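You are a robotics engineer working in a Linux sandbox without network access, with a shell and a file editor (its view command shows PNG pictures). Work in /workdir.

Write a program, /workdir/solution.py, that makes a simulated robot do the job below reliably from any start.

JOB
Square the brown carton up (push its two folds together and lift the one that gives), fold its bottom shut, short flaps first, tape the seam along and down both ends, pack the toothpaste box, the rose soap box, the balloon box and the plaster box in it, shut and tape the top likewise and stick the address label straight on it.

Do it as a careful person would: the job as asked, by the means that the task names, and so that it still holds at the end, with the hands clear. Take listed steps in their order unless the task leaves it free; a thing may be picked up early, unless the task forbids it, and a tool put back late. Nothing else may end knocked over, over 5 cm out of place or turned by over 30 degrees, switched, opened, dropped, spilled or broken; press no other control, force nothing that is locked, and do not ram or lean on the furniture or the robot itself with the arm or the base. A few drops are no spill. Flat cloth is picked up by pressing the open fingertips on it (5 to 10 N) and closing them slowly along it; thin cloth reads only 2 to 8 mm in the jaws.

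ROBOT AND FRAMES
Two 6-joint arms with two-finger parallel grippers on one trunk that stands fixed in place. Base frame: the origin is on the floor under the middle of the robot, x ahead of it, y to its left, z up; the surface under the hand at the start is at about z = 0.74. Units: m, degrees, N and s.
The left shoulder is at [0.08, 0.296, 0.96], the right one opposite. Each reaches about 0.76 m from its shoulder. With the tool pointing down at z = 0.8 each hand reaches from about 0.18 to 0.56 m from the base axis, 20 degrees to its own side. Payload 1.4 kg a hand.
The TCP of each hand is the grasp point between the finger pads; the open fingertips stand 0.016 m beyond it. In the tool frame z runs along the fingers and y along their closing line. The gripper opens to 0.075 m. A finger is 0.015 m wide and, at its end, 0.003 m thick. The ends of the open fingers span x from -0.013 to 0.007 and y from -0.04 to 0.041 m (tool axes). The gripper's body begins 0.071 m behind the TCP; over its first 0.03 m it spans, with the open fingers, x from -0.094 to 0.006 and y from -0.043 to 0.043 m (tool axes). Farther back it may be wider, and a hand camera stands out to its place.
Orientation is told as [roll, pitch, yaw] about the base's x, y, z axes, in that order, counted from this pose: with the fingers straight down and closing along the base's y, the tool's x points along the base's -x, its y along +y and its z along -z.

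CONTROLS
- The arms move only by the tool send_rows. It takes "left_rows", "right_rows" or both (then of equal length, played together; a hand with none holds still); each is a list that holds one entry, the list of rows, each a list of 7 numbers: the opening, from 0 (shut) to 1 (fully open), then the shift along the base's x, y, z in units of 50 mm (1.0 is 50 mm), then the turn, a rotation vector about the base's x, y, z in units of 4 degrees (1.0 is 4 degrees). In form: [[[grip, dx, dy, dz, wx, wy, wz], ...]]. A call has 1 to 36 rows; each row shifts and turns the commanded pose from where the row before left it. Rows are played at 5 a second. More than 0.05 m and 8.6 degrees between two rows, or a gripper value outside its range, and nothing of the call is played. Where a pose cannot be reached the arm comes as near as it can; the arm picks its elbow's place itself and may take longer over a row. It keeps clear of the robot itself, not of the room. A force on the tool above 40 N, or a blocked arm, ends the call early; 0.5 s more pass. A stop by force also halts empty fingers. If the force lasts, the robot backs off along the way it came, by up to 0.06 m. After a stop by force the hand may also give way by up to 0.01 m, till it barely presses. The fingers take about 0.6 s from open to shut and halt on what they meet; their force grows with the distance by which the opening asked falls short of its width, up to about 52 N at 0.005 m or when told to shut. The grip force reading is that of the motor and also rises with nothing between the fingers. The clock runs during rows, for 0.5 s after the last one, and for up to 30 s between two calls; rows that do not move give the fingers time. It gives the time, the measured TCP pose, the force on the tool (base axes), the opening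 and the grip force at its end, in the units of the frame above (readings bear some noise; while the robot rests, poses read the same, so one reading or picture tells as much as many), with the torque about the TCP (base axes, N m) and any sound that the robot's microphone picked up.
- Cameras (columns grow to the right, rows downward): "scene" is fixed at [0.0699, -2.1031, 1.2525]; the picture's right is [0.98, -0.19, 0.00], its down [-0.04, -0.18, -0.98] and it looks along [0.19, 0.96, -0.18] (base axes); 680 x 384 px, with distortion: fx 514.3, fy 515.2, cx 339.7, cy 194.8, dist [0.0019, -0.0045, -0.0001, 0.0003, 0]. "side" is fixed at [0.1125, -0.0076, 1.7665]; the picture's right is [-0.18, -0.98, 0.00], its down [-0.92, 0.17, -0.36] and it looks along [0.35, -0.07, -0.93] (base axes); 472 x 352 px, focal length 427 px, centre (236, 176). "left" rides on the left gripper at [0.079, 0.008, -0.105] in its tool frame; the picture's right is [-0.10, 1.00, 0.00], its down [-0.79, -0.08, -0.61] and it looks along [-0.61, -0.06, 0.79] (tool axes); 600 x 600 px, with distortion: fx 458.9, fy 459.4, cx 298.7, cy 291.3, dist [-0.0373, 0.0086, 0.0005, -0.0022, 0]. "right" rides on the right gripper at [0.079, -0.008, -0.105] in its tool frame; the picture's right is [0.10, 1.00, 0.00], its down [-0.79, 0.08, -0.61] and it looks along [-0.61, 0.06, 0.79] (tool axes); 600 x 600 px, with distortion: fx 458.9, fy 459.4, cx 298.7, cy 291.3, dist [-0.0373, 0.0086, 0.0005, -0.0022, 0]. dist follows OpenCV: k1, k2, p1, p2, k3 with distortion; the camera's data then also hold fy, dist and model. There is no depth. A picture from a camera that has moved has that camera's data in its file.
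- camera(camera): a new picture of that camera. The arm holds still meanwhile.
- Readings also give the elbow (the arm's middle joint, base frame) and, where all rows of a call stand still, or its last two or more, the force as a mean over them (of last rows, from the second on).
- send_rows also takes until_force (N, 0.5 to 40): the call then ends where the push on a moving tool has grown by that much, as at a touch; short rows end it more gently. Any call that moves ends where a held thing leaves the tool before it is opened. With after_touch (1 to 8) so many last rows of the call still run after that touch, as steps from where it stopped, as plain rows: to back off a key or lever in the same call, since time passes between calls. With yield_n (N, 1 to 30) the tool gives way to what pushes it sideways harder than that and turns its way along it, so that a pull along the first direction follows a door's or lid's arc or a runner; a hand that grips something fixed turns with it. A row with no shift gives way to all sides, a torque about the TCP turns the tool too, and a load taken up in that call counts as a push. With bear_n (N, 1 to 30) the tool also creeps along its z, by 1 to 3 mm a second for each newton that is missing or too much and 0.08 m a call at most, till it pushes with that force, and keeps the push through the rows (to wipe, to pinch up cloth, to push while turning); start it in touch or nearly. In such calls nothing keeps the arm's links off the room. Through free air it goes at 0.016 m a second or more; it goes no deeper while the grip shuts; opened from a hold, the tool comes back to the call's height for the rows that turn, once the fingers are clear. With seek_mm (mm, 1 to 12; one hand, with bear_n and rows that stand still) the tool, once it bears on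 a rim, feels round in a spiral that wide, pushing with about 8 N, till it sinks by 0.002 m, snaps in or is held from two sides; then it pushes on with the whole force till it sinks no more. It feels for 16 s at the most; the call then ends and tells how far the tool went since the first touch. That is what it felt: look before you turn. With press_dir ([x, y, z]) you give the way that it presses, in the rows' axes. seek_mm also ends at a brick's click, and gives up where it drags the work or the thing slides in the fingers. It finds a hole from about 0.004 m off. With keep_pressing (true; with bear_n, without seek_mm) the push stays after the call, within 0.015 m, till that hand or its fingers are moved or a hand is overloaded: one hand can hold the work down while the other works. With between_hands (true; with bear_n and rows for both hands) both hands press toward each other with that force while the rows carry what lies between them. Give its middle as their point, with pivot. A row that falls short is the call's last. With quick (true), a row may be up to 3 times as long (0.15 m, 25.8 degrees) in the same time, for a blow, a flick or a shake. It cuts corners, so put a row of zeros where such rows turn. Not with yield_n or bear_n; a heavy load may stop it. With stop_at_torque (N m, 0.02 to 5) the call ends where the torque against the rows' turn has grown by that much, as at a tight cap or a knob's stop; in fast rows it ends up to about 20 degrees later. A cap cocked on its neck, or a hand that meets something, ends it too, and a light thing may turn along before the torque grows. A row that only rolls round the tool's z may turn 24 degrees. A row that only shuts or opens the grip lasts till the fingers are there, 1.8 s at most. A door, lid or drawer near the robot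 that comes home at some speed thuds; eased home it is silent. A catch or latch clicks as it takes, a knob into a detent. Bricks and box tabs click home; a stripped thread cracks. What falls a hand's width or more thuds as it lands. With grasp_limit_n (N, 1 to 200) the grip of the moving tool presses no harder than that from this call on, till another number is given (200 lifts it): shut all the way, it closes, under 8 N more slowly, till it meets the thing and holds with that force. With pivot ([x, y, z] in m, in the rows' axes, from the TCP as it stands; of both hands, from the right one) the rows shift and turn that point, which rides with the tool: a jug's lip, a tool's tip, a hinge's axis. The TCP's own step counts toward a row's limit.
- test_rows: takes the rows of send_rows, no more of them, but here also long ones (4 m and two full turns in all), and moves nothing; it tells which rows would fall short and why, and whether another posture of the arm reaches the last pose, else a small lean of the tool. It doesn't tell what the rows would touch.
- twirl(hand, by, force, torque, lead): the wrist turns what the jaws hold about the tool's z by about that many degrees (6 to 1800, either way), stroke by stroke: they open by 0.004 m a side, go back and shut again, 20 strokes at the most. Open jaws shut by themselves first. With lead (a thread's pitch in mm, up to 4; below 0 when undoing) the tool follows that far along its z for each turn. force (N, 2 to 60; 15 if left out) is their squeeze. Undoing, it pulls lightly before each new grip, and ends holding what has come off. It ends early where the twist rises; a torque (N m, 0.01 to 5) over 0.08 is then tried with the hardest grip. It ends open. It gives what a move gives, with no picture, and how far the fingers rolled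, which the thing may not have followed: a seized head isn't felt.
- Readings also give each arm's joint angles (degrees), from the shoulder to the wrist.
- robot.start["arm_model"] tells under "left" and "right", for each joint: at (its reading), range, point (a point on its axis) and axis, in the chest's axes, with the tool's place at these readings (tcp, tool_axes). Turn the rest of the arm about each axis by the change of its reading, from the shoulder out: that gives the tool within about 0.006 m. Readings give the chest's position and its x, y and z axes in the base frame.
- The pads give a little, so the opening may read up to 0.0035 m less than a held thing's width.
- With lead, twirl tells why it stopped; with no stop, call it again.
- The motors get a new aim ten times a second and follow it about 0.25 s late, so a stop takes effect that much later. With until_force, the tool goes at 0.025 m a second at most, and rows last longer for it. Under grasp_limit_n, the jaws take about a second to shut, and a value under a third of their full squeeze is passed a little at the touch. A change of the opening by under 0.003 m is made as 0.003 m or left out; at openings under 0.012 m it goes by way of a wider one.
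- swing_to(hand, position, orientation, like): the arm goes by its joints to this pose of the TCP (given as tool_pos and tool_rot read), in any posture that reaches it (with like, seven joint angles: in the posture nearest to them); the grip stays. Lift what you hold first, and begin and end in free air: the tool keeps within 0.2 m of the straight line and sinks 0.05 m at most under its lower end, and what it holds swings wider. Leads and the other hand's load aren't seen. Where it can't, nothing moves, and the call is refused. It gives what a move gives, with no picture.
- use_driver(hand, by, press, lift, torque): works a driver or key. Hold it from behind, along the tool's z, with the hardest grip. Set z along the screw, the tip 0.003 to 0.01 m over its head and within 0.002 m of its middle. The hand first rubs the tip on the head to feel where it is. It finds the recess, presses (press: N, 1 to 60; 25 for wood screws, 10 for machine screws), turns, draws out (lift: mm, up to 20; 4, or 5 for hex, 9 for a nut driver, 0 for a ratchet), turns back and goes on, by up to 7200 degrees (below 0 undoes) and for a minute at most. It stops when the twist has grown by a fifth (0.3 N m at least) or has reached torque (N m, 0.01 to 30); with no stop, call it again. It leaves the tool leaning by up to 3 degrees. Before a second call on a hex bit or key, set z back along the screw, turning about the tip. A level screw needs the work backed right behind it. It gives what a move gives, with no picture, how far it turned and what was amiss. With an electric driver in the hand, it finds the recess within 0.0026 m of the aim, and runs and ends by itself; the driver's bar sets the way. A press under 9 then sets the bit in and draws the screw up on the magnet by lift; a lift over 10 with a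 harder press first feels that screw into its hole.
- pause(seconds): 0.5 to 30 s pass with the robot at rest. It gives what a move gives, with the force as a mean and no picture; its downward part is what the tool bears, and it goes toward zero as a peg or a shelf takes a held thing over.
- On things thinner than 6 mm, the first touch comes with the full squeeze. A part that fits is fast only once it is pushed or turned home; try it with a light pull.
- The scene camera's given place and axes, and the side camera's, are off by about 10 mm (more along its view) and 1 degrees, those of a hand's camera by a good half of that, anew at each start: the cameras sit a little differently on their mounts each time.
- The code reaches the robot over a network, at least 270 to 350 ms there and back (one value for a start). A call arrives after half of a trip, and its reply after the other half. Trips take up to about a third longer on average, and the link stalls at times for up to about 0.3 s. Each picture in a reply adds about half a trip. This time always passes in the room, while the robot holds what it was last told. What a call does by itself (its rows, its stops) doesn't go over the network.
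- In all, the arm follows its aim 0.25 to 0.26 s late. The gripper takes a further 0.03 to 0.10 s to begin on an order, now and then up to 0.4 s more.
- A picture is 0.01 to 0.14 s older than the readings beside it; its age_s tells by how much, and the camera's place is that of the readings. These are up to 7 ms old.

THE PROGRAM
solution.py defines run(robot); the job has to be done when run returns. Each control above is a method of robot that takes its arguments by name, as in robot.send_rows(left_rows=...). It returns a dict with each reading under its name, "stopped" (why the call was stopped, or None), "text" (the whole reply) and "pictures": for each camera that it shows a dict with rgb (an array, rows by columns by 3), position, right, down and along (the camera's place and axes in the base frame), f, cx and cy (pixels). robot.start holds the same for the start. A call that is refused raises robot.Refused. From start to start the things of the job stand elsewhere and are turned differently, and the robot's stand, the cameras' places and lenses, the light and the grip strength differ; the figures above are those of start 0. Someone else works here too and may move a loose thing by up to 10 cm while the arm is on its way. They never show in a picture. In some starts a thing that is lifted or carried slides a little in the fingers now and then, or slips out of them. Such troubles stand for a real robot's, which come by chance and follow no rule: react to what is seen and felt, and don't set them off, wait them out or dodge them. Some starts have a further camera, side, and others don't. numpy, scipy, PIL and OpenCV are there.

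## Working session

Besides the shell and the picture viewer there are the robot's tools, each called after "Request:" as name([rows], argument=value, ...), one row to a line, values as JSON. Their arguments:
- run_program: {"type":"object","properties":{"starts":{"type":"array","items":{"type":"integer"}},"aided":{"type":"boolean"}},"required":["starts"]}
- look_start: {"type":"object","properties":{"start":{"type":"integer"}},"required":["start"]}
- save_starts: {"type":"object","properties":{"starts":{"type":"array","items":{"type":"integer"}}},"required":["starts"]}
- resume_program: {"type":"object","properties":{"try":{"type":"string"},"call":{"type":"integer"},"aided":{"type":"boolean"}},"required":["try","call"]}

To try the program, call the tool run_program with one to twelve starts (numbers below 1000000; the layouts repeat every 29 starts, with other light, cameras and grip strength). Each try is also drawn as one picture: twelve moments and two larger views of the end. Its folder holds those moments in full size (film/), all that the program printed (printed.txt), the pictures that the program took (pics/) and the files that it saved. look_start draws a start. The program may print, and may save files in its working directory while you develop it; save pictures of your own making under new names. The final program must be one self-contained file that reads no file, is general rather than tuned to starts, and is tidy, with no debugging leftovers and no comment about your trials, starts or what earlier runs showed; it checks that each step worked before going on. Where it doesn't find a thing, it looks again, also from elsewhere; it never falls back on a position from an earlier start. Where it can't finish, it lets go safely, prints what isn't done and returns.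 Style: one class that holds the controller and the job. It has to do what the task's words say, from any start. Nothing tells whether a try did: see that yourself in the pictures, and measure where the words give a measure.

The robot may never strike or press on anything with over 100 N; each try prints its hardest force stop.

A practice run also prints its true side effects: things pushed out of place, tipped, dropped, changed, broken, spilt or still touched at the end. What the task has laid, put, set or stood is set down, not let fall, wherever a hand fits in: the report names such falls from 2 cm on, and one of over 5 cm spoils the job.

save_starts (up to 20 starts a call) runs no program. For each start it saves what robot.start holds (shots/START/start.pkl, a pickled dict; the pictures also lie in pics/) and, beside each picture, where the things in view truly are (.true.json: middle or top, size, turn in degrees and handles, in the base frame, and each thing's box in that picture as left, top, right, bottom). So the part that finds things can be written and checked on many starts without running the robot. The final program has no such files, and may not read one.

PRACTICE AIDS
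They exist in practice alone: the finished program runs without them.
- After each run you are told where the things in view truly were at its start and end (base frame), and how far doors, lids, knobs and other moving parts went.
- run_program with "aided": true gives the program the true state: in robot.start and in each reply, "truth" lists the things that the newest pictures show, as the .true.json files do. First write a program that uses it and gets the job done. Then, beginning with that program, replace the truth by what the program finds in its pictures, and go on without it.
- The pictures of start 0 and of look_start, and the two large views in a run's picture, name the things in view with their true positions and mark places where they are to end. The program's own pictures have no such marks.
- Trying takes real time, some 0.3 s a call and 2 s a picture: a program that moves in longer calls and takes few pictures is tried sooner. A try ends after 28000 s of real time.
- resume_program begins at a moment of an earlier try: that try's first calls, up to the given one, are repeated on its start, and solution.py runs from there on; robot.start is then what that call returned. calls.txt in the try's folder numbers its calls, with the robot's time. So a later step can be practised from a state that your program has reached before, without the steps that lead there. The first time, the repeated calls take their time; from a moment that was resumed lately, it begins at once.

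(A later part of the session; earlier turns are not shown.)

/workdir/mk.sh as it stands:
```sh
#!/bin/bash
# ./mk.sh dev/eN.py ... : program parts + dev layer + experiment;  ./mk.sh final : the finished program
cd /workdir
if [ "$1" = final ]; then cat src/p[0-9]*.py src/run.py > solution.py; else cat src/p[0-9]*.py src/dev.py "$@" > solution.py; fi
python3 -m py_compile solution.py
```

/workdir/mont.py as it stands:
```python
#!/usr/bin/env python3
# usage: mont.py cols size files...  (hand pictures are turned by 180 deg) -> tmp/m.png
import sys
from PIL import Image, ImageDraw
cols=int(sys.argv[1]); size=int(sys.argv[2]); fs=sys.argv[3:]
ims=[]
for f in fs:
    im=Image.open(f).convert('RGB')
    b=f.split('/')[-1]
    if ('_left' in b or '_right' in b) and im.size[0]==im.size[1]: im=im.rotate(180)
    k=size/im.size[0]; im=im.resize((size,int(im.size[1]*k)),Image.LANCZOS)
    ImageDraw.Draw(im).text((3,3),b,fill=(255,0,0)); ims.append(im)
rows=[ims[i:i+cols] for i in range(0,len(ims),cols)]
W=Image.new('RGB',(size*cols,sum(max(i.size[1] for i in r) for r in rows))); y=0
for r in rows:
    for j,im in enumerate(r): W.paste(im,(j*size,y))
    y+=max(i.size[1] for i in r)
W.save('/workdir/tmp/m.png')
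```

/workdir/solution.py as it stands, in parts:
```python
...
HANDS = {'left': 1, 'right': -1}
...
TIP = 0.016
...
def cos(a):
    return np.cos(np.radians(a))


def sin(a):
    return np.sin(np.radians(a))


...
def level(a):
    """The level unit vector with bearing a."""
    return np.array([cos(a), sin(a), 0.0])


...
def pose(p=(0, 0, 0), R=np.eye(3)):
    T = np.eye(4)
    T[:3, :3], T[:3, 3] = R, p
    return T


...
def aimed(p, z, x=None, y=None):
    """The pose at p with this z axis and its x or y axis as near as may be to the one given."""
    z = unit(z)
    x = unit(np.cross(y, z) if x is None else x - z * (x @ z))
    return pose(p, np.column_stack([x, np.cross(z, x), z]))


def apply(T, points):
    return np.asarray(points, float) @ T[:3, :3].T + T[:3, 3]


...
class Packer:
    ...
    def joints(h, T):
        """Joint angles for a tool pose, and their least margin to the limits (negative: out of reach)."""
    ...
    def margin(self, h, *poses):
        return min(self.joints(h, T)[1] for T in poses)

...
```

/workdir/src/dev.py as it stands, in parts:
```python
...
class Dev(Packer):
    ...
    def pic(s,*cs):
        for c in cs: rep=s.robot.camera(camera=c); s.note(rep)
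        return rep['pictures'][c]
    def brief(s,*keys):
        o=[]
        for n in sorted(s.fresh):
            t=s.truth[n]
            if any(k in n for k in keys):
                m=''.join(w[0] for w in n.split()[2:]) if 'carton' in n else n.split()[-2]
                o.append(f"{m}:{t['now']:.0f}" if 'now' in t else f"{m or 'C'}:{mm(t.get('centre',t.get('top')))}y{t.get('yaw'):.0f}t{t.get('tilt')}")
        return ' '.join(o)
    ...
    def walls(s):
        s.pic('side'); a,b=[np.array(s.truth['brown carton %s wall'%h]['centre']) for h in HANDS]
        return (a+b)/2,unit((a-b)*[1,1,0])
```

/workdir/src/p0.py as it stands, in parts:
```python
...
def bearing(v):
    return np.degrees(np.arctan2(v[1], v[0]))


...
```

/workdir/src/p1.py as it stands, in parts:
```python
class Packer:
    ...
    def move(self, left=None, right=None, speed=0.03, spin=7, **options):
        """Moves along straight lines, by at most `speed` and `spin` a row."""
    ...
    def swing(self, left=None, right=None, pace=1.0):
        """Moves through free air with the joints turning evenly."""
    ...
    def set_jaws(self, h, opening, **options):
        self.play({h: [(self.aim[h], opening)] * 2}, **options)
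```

View /workdir/tmp/m.png

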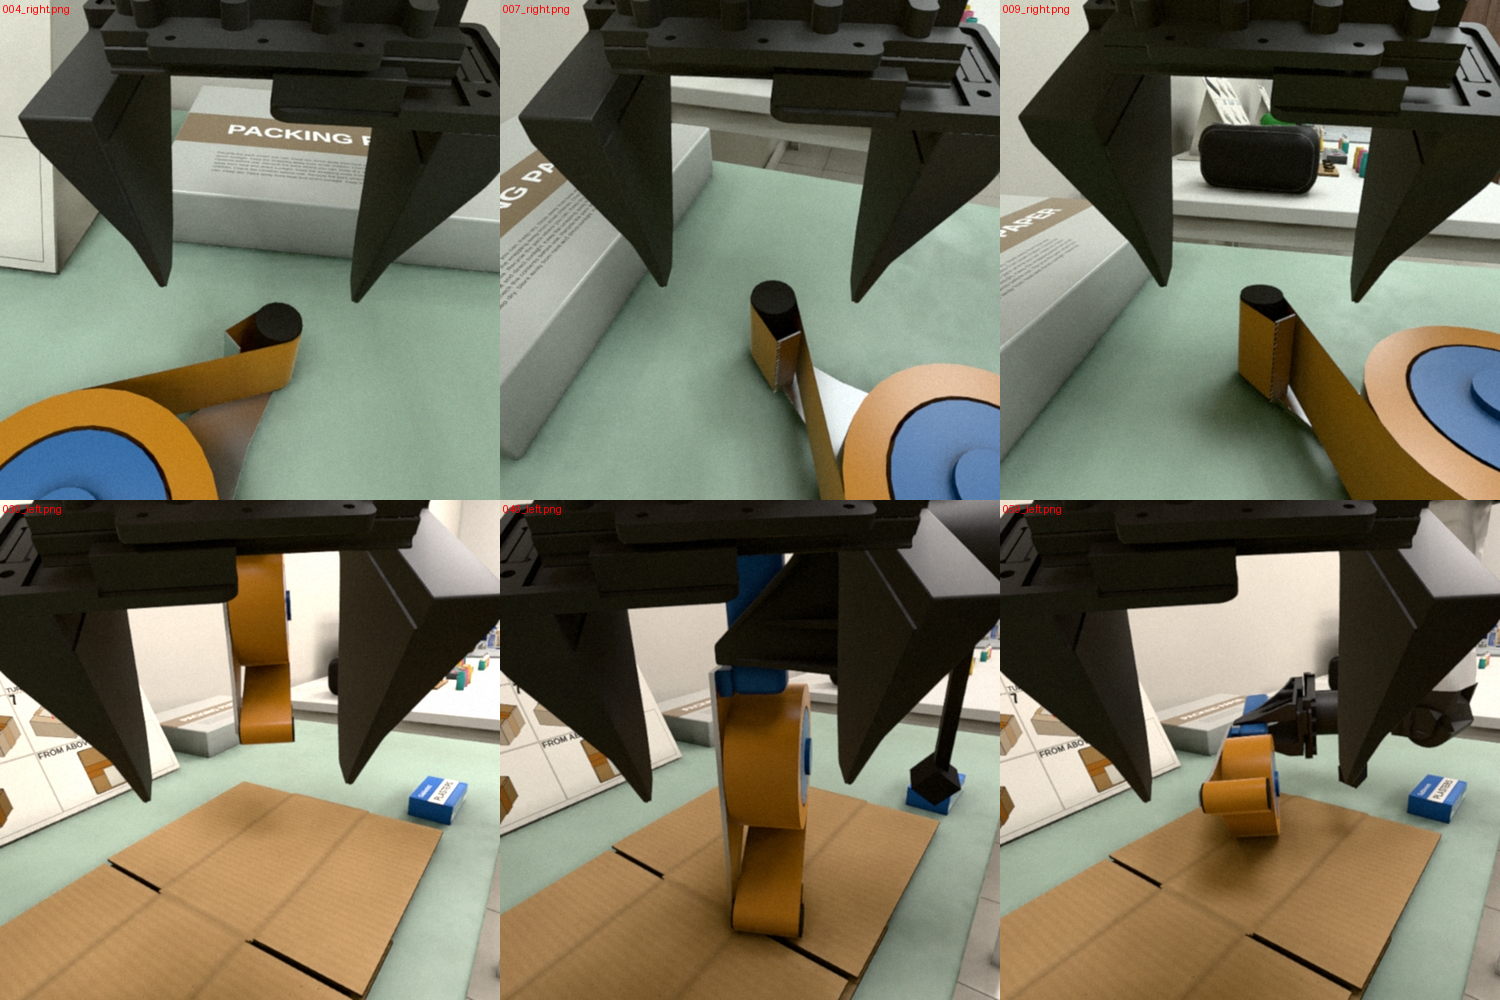

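```bash
cd /workdir; cat > tmp/s6.py <<'E'
import sys; sys.path.insert(0,'.')
from solution import *
P=Packer.__new__(Packer); ROLLER=np.array([.142,-.051,0])
def grasp(tilt,flip,xg=-.05):
    z=-Z*cos(tilt)+X*sin(tilt); return aimed([xg,-.0175,-.024],z,x=X if flip else -X)@pose(-TIP*Z)
def gun(C,T,e,dz,g):
    t=level(T); return aimed(C+e*t+dz*Z,np.cross(Z,t),x=-Z*cos(g)+t*sin(g))@pose(-ROLLER)
def path(g0): return [(-.15,-.05,g0),(-.135,.01,g0),(-.04,.011,g0),(.05,.011,-30),(.13,.01,-70),(.135,-.06,-72),(.15,-.06,-45)]
for h in HANDS:
 for flip,tilts in ((0,(30,40)),(1,(-20,0,20,40))):
  for g0 in (-15,10):
   out=[]
   for xc,yc in ((.40,-.12),(.48,-.12),(.40,0),(.48,0),(.42,.08)):
    best=(-999,)
    for T in range(0,181,15):
      for t in tilts:
        G=grasp(t,flip); m=99
        for top in (.93,.845):
          for w in path(g0):
            H=gun(np.array([xc,yc,top]),T,*w)@G; W=apply(H,[-.044,0,-.17]); m=min(m,P.joints(h,H)[1],400*max(W[0]-.19,W[2]-.98)+10)
        best=max(best,(round(m),T,t))
    out.append(best)
   print(h,'flip' if flip else 'nat ',g0,out)
E
python3 tmp/s6.py
```

```text
left nat  -15 [(-22, 75, 30), (-28, 75, 30), (-23, 90, 30), (-22, 90, 30), (-28, 105, 40)]
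left nat  10 [(-45, 60, 30), (-52, 60, 30), (-36, 75, 30), (-45, 75, 30), (-31, 90, 30)]
left flip -15 [(29, 45, 20), (37, 45, 0), (25, 30, 0), (29, 45, 0), (23, 75, 20)]
left flip 10 [(27, 30, 0), (27, 45, 0), (24, 60, 20), (27, 45, 0), (23, 75, 20)]
right nat  -15 [(-37, 165, 40), (-25, 150, 30), (-21, 180, 40), (-24, 165, 40), (-25, 180, 30)]
right nat  10 [(-37, 150, 30), (-41, 135, 30), (-28, 165, 30), (-41, 150, 30), (-47, 150, 40)]
right flip -15 [(8, 90, 0), (26, 105, 0), (-5, 105, 0), (0, 120, 0), (-13, 120, -20)]
right flip 10 [(6, 90, 0), (25, 105, 0), (-5, 105, 0), (0, 120, 0), (-14, 120, -20)]
```

```bash
cd /workdir
cat > dev/st3.py <<'E'
def both(f): return {h:f(h) for h in HANDS}
def tipup(c,E0,yaw0,E1,yaw1,L,psi=25,th0=15,grip=15):
    def hand(E,yaw,ph,th,d=.06):
        u=level(yaw); f=np.cross(u,Z)
        a=f*cos(ph)-Z*sin(ph); n=Z*cos(ph)+f*sin(ph); e=f*cos(th)-Z*sin(th)
        return aimed(E-L*a+.174*n-d*e,e*cos(psi)+u*sin(psi),y=-np.cross(e,u))
    T=hand(E0,yaw0,0,th0); T[:3,3]=hand(E0,yaw0,0,0)[:3,3]; back=pose(-.05*np.cross(level(yaw0),Z)+.01*Z)@T
    c.swing(right=(pose(.08*Z)@back,1)); c.move(right=[back,T],speed=.015)
    c.set_jaws('right',0,grasp_limit_n=grip)
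    def at(ph):
        k=np.clip((ph-5)/45,0,1); return hand(E0+(E1-E0)*k,yaw0+(yaw1-yaw0)*k,ph,min(75,max(th0,ph+10)))
    c.move(right=[at(ph) for ph in (5,10,20,30,40,50,60,70,80,90)],speed=.015,spin=5); print('up',c.at('right'))
    c.set_jaws('right',.5); c.move(right=at(90)@pose(-.07*Z)); c.pic('side'); print(c.brief('inside','bottom flap'))
def shortflap(h,C,u,al,r,lam,mu=18,off=.025):
    out=u*HANDS[h]; f=np.cross(u,Z); d=Z*cos(al)-out*sin(al); n=out*cos(al)+Z*sin(al)
    tip=C+.1215*out+.047*Z+r*d+.005*n+off*f
    return aimed(tip,-Z*cos(lam)-out*sin(lam)+f*np.tan(np.radians(mu)),x=out)@pose(-TIP*Z)
def shorts(c,C,u,tops=(170,)):
    lam=lambda a: np.interp(a,[0,60,90,135,175],[45,42,35,25,5]); S=lambda h,a: shortflap(h,C,u,a,np.interp(a,[0,90],[.06,.05]),lam(a))
    c.swing(**both(lambda h: (pose(.06*Z)@shortflap(h,C,u,-25,.07,45),0)))
    now=-20
    for top in tops:
        c.move(**both(lambda h: [S(h,a) for a in np.linspace(now,top,12)]),speed=.015,spin=5); c.pic('side')
        print(top,c.at('left'),c.at('right'),c.brief('bottom flap'))
        now=60
        c.move(**both(lambda h: [S(h,a) for a in np.linspace(top,now,5)[1:]]),speed=.015,spin=5); c.pic('side')
        print('   back',c.brief('bottom flap','inside'))
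    c.move(**both(lambda h: pose(.10*Z+.05*HANDS[h]*u)@S(h,60)))
def longflap(h,C,u,al,r=.06,gap=0,e=.025,lam=42,mu=10,lift=0):
    s=HANDS[h]; f=np.cross(u,Z); out=f*s; d=Z*cos(al)-out*sin(al); n=out*cos(al)+Z*sin(al)
    tip=C+.0865*out+.051*Z+r*d+.003*n+s*e*u-gap/2*out+lift*Z
    z=-Z*cos(lam)-s*u*sin(lam)
    if h=='right': z=z+f*np.tan(np.radians(mu))
    return aimed(tip,z,x=s*u)@pose(-TIP*Z)
def longs(c,C,u):
    L=lambda a,**k: (longflap('left',C,u,a,gap=.05,**k),.67); R=lambda a,**k: (longflap('right',C,u,a,**k),0)
    c.swing(left=L(-22,lift=.07),right=R(-22,lift=.07)); c.move(left=L(-22),right=R(-22))
    for al,ar in ((0,0),(15,20),(30,45),(35,70),(35,90),(60,90),(80,90),(90,90)):
        c.move(left=L(al),right=R(ar),speed=.008); c.pic('side'); print(al,ar,c.at('left'),c.at('right'),c.brief('bottom flap','inside'))
    c.move(right=R(90,lift=.08,e=.08)); c.pic('side'); print(c.at('left'),c.brief('bottom flap','inside'))
E
cat > dev/e14.py <<'E'
def run(robot):
    c=Dev(robot); C,u=c.walls(); C[2]=.74
    tipup(c,C+.135*np.cross(u,Z),bearing(u),np.array([.47,-.12,.74])-.088*level(15),105,.186)
    C,u=c.walls(); shorts(c,C,u,(155,175))
    C,u=c.walls(); longs(c,C,u)
E
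./mk.sh dev/st3.py dev/e14.py
```

```text
(no output)
```

Request:
resume_program(try="015_start3", call=30, aided=true)

```text
start 3: the program ran to its end; ended at 120 s after 40 calls; force stops 4, the hardest at 47 N; side effects: sa carton back bottom is still touched; sa carton front bottom is still touched; sa carton left bottom is still touched; picture: runs/030_start3/film.png
truly, at the start (base frame, m): toothpaste box middle [0.31, 0.191, 0.756], turned 104.0 degrees; brown carton inside top [0.405, -0.005, 0.828], turned -90.0 degrees; rose soap box middle [0.419, 0.245, 0.755], turned 168.0 degrees; balloon box middle [0.351, 0.367, 0.758], turned 138.0 degrees; plaster box middle [0.335, -0.37, 0.753], turned -93.0 degrees; address label middle [0.535, 0.24, 0.815], turned -90.0 degrees; blue tape gun middle [0.484, -0.441, 0.769], turned 10.0 degrees; brown carton right bottom flap middle [0.36, -0.21, 0.745], turned to -0.0 degrees (shut 90.0, open 0.0); brown carton back bottom flap middle [0.356, -0.175, 0.752], turned to 0.0 degrees (shut 90.0, open 0.0); brown carton right wall middle [0.45, -0.21, 0.745], turned to 2.0 degrees (shut 90.0, open 0.0); brown carton back wall middle [0.45, -0.175, 0.752], turned to 178.0 degrees (shut 90.0, open 0.0); brown carton right top flap middle [0.54, -0.21, 0.745], turned to -0.0 degrees (shut 90.0, open 0.0); brown carton back top flap middle [0.544, -0.175, 0.752], turned to 0.0 degrees (shut 90.0, open 0.0)
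truly, at the end (base frame, m): brown carton middle [0.415, -0.187, 0.884], turned -35.0 degrees; toothpaste box middle [0.31, 0.191, 0.756], turned 104.0 degrees; brown carton inside top [0.465, -0.114, 0.924], turned -35.0 degrees; rose soap box middle [0.419, 0.245, 0.755], turned 168.0 degrees; balloon box middle [0.351, 0.367, 0.758], turned 138.0 degrees; plaster box middle [0.335, -0.37, 0.753], turned -93.0 degrees; address label middle [0.535, 0.24, 0.815], turned -90.0 degrees; brown carton back bottom flap middle [0.568, -0.124, 0.969], turned to 17.0 degrees (shut 90.0, open 0.0); brown carton front bottom flap middle [0.419, -0.18, 0.977], turned to 5.9 degrees (shut 90.0, open 0.0); brown carton back wall middle [0.573, -0.117, 0.877], turned to 122.1 degrees (shut 90.0, open 0.0); brown carton left bottom flap middle [0.395, -0.076, 0.969], turned to -3.7 degrees (shut 90.0, open 0.0); brown carton right bottom flap middle [0.597, -0.223, 0.971], turned to -6.9 degrees (shut 90.0, open 0.0); brown carton left wall middle [0.394, -0.082, 0.88], turned to 57.9 degrees (shut 90.0, open 0.0); brown carton right wall middle [0.593, -0.222, 0.881], turned to 57.9 degrees (shut 90.0, open 0.0); brown carton back top flap middle [0.571, -0.121, 0.783], turned to -0.4 degrees (shut 90.0, open 0.0); brown carton left top flap middle [0.392, -0.085, 0.79], turned to -1.2 degrees (shut 90.0, open 0.0)
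truly, parts that move: brown carton right bottom flap turns from 90 (shut) to 0 (open) degrees: -0 at the start, -11.8 to 2.3 on the way, -6.9 at the end; brown carton back bottom flap turns from 90 (shut) to 0 (open) degrees: 0 at the start, -8 to 28.1 on the way, 17 at the end; brown carton right wall turns from 90 (shut) to 0 (open) degrees: 2 at the start, 2 to 91.8 on the way, 57.9 at the end; brown carton back wall turns from 90 (shut) to 0 (open) degrees: 178 at the start, 88.2 to 178 on the way, 122.1 at the end; brown carton right top flap turns from 90 (shut) to 0 (open) degrees: -0 at the start, -0 to 1.2 on the way, 1.1 at the end; brown carton back top flap turns from 90 (shut) to 0 (open) degrees: 0 at the start, -0.4 to 2.7 on the way, -0.4 at the end; brown carton left wall turns from 90 (shut) to 0 (open) degrees: 88.2 at the start, 57.9 to 91.8 on the way, 57.9 at the end; brown carton left bottom flap turns from 90 (shut) to 0 (open) degrees: 0.1 at the start, -3.7 to 2.1 on the way, -3.7 at the end
  19 970] F[-1  3  2] w0 r tip[ 568 -241  977] F[ 0 -3  2] w0 bbf:4 fbf:0 lbf:2 rbf:2
   STOP 89s stopped in row 6 (left hand): the force on the tool passed its limit at 47 N (the readings are from after the 
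   back bbf:4 fbf:0 i:[ 517 -124  921]y-71tNone lbf:2 rbf:2
   STOP 92s stopped in row 10 (right hand): the force on the tool passed its limit at 44 N (the readings are from after th
175 l tip[483  15 949] F[-3  6  5] w0 r tip[ 587 -246  979] F[ 0 -2  3] w0 bbf:4 fbf:0 lbf:2 rbf:2
   STOP 94s stopped in row 6 (left hand): the force on the tool passed its limit at 47 N (the readings are from after the 
   back bbf:4 fbf:0 i:[ 514 -137  921]y-70tNone lbf:2 rbf:2
  !! 94s reach right -6 [ 513 -247 1065] [  -4   35   43   94   45 -114]
   >> 97s right hand out of reach, approached as far as the arm can: row 6 (row 6: joint 4 at its end (1 is at the shoulder); short by 0.007 m and 2.0 degrees)
  !! 99s reach left -59 [564 -69 993] [ 31  64  14  69  63 -35]
  !! 101s reach left -47 [543 -75 999] [ 33  63  14  70  63 -34]
0 0 l tip[547 -86 987] F[ 4 -2  1] w50 r tip[ 408 -173  985] F[-2  0 -1] w0 bbf:4 fbf:0 i:[ 491 -129  921]y-75tNone lbf:2 rbf:2
  !! 102s reach left -37 [528 -79 998] [ 34  62  14  70  64 -33]
15 20 l tip[539 -87 988] F[3 0 1] w50 r tip[ 424 -168  982] F[-2 -1  0] w0 bbf:8 fbf:3 i:[ 492 -112  921]y-65tNone lbf:1 rbf:1
  !! 104s reach left -25 [514 -83 992] [ 35  62  14  69  65 -31]
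30 45 l tip[536 -89 985] F[ 2  4 -1] w50 r tip[ 436 -163  970] F[-4 -2  3] w0 bbf:13 fbf:10 i:[ 493 -103  921]y-59tNone lbf:0 rbf:-1
  !! 107s reach left -21 [509 -84 990] [ 36  62  14  69  65 -31]
35 70 l tip[537 -90 984] F[ 3  4 -1] w51 r tip[ 441 -160  950] F[-7 -3  5] w0 bbf:16 fbf:9 i:[496 -93 921]y-56tNone lbf:-1 rbf:-3
  !! 109s reach left -21 [509 -84 990] [ 36  62  14  69  65 -31]
35 90 l tip[539 -90 985] F[5 3 0] w51 r tip[ 446 -158  929] F[-7 -4  4] w0 bbf:18 fbf:5 i:[495 -79 922]y-49tNone lbf:-1 rbf:-5
60 90 l tip[535 -97 978] F[8 3 5] w51 r tip[ 446 -158  929] F[-5 -5  5] w0 bbf:23 fbf:4 i:[494 -80 921]y-49tNone lbf:-1 rbf:-8
80 90 l tip[ 534 -105  972] F[ 7  4 12] w51 r tip[ 446 -158  929] F[-6 -4  5] w0 bbf:27 fbf:4 i:[494 -80 921]y-49tNone lbf:-1 rbf:-11
90 90 l tip[ 536 -108  966] F[ 5  4 12] w51 r tip[ 446 -158  928] F[-6 -3  4] w0 bbf:28 fbf:4 i:[494 -80 921]y-49tNone lbf:-1 rbf:-12
  !! 117s reach right -5 [ 486 -222 1022] [  -1   35   53   93   47 -111]
l tip[ 515 -106  949] F[3 3 7] w50 bbf:17 fbf:6 i:[ 465 -114  924]y-35tNone lbf:-4 rbf:-7
```

```bash
cd /workdir; head -8 runs/030_start3/printed.txt | cut -c1-220; ./mont.py 3 420 runs/030_start3/film/0[2-7]*.png
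```

```text
up r tip[543 -92 980] F[-3 -1  8] w3
  !! 76s reach right -19 [ 530 -135 1045] [ 16  52  14  99  65 -89]
bbf:5 fbf:0 i:[ 460 -116  921]y-76tNone lbf:0 rbf:0
  !! 82s reach right -2 [ 518 -265  988] [  -8   33   66   78   42 -120]
   STOP 86s stopped in row 17 (left hand): the force on the tool passed its limit at 46 N (the readings are from after the
155 l tip[489  19 970] F[-1  3  2] w0 r tip[ 568 -241  977] F[ 0 -3  2] w0 bbf:4 fbf:0 lbf:2 rbf:2
   STOP 89s stopped in row 6 (left hand): the force on the tool passed its limit at 47 N (the readings are from after the 
   back bbf:4 fbf:0 i:[ 517 -124  921]y-71tNone lbf:2 rbf:2
```

View /workdir/tmp/m.png

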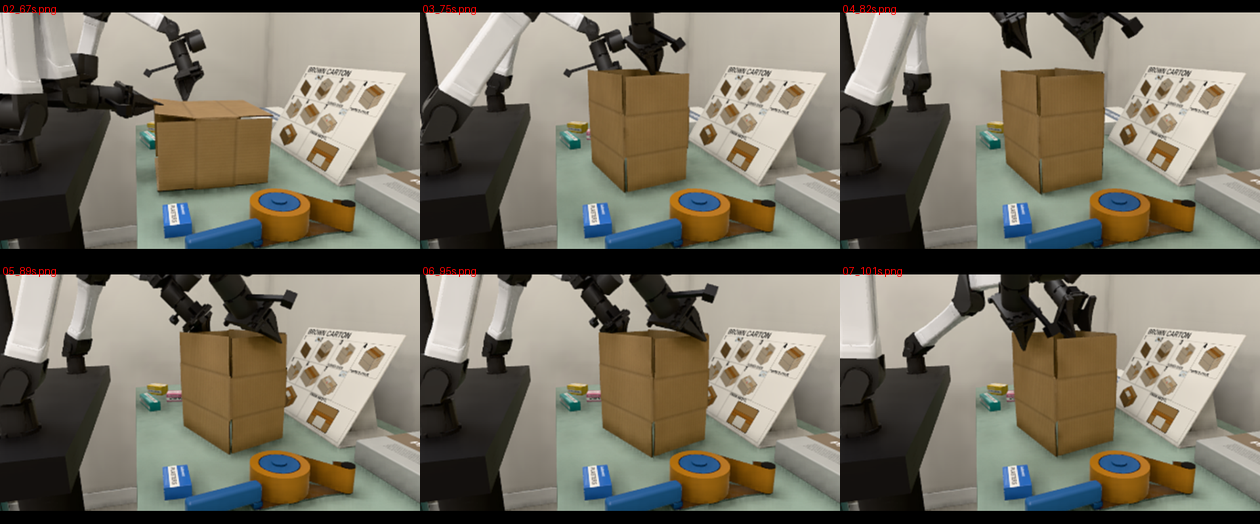

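```bash
cd /workdir
python3 - <<'E'
import re
s=open('dev/st3.py').read()
s=s.replace("def tipup(c,E0,yaw0,E1,yaw1,L,psi=25,th0=15,grip=15):","def tipup(c,E0,yaw0,E1,yaw1,L,psi=25,th0=15,grip=15,over=12,s=-.02):")
s=s.replace("return aimed(E-L*a+.174*n-d*e,e*cos(psi)","return aimed(E-L*a+.174*n-d*e+s*u,e*cos(psi)")
s=s.replace("ph,min(75,max(th0,ph+10)))","ph,max(th0,ph+over))")
s=s.replace("""    tip=C+.0865*out+.051*Z+r*d+.003*n+s*e*u-gap/2*out+lift*Z
    z=-Z*cos(lam)-s*u*sin(lam)
    if h=='right': z=z+f*np.tan(np.radians(mu))
    return aimed(tip,z,x=s*u)@pose(-TIP*Z)""","""    tip=C+.0865*out+.051*Z+r*d+.003*n+s*e*u-gap/2*out+lift*Z
    if h=='left':
        w=level(bearing(u)+20); return aimed(tip,-Z*cos(52)-w*sin(52),x=w)@pose(-TIP*Z)
    return aimed(tip,-Z*cos(lam)-s*u*sin(lam)+f*np.tan(np.radians(mu)),x=s*u)@pose(-TIP*Z)""")
s=s.replace("gap=.05,**k),.67)","gap=.05,**k),.71)")
open('dev/st3.py','w').write(s)
E
cat > dev/e14.py <<'E'
def run(robot):
    c=Dev(robot); C,u=c.walls(); C[2]=.74
    tipup(c,C+.135*np.cross(u,Z),bearing(u),np.array([.425,-.07,.74])-.088*level(7),97,.186,psi=40)
    C,u=c.walls(); shorts(c,C,u,(155,175))
    if c.truth['brown carton left bottom flap']['now']<50: return
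    C,u=c.walls(); longs(c,C,u)
E
./mk.sh dev/st3.py dev/e14.py; python3 - <<'E'
from solution import *
P=Packer.__new__(Packer); C=np.array([.425,-.07,.876]); u=level(97)
print([round(P.margin('left',longflap('left',C,u,a,gap=.05,lift=l))) for a,l in ((-22,.07),(-22,0),(0,0),(45,0),(90,0))],[round(P.margin('right',longflap('right',C,u,a,lift=l))) for a,l in ((-22,.07),(-22,0),(0,0),(45,0),(90,0))])
f=np.cross(u,Z)
for psi in (30,40,50):
  print(psi,[round(P.margin('right',aimed(C+.087*f+.051*Z-.06*e-.02*u,e*cos(psi)+u*sin(psi),y=-np.cross(e,u)))) for th in (90,102,110) for e in [f*cos(th)-Z*sin(th)]])
E
```

```text
[31, 50, 56, 67, 68] [24, 40, 38, 40, 43]
30 [-29, -81, -113]
40 [-17, -69, -100]
50 [2, -56, -87]
```

```bash
cd /workdir && ls && ls dev src tmp runs
```

```text
__pycache__
dev
mk.sh
mont.py
pics
runs
shots
solution.py
src
start0
tmp
dev:
cam.py
e1.py
e10.py
e11.py
e12.py
e13.py
e14.py
e2.py
e3.py
e4.py
e5.py
e6.py
e7.py
e8.py
e9.py
kin.py
lib.py
st.py
st2.py
st3.py

runs:
003_start0
004_start5
005_start3
006_start3
007_start3
008_start3
009_start22
010_start3
011_start3
012_start3
013_start3
014_start3
015_start3
016_start3
017_start3
018_start3
019_start3
020_start3
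021_start3
022_start22
022_start26
022_start6
023_start3
024_start3
025_start3
026_start3
027_start3
028_start3
029_start3
030_start3

src:
dev.py
p0.py
p1.py

tmp:
a.png
b.png
g.py
m.png
o.py
s1.py
s2.py
s3.py
s4.py
s5.py
s6.py
st.py
tab.py
```

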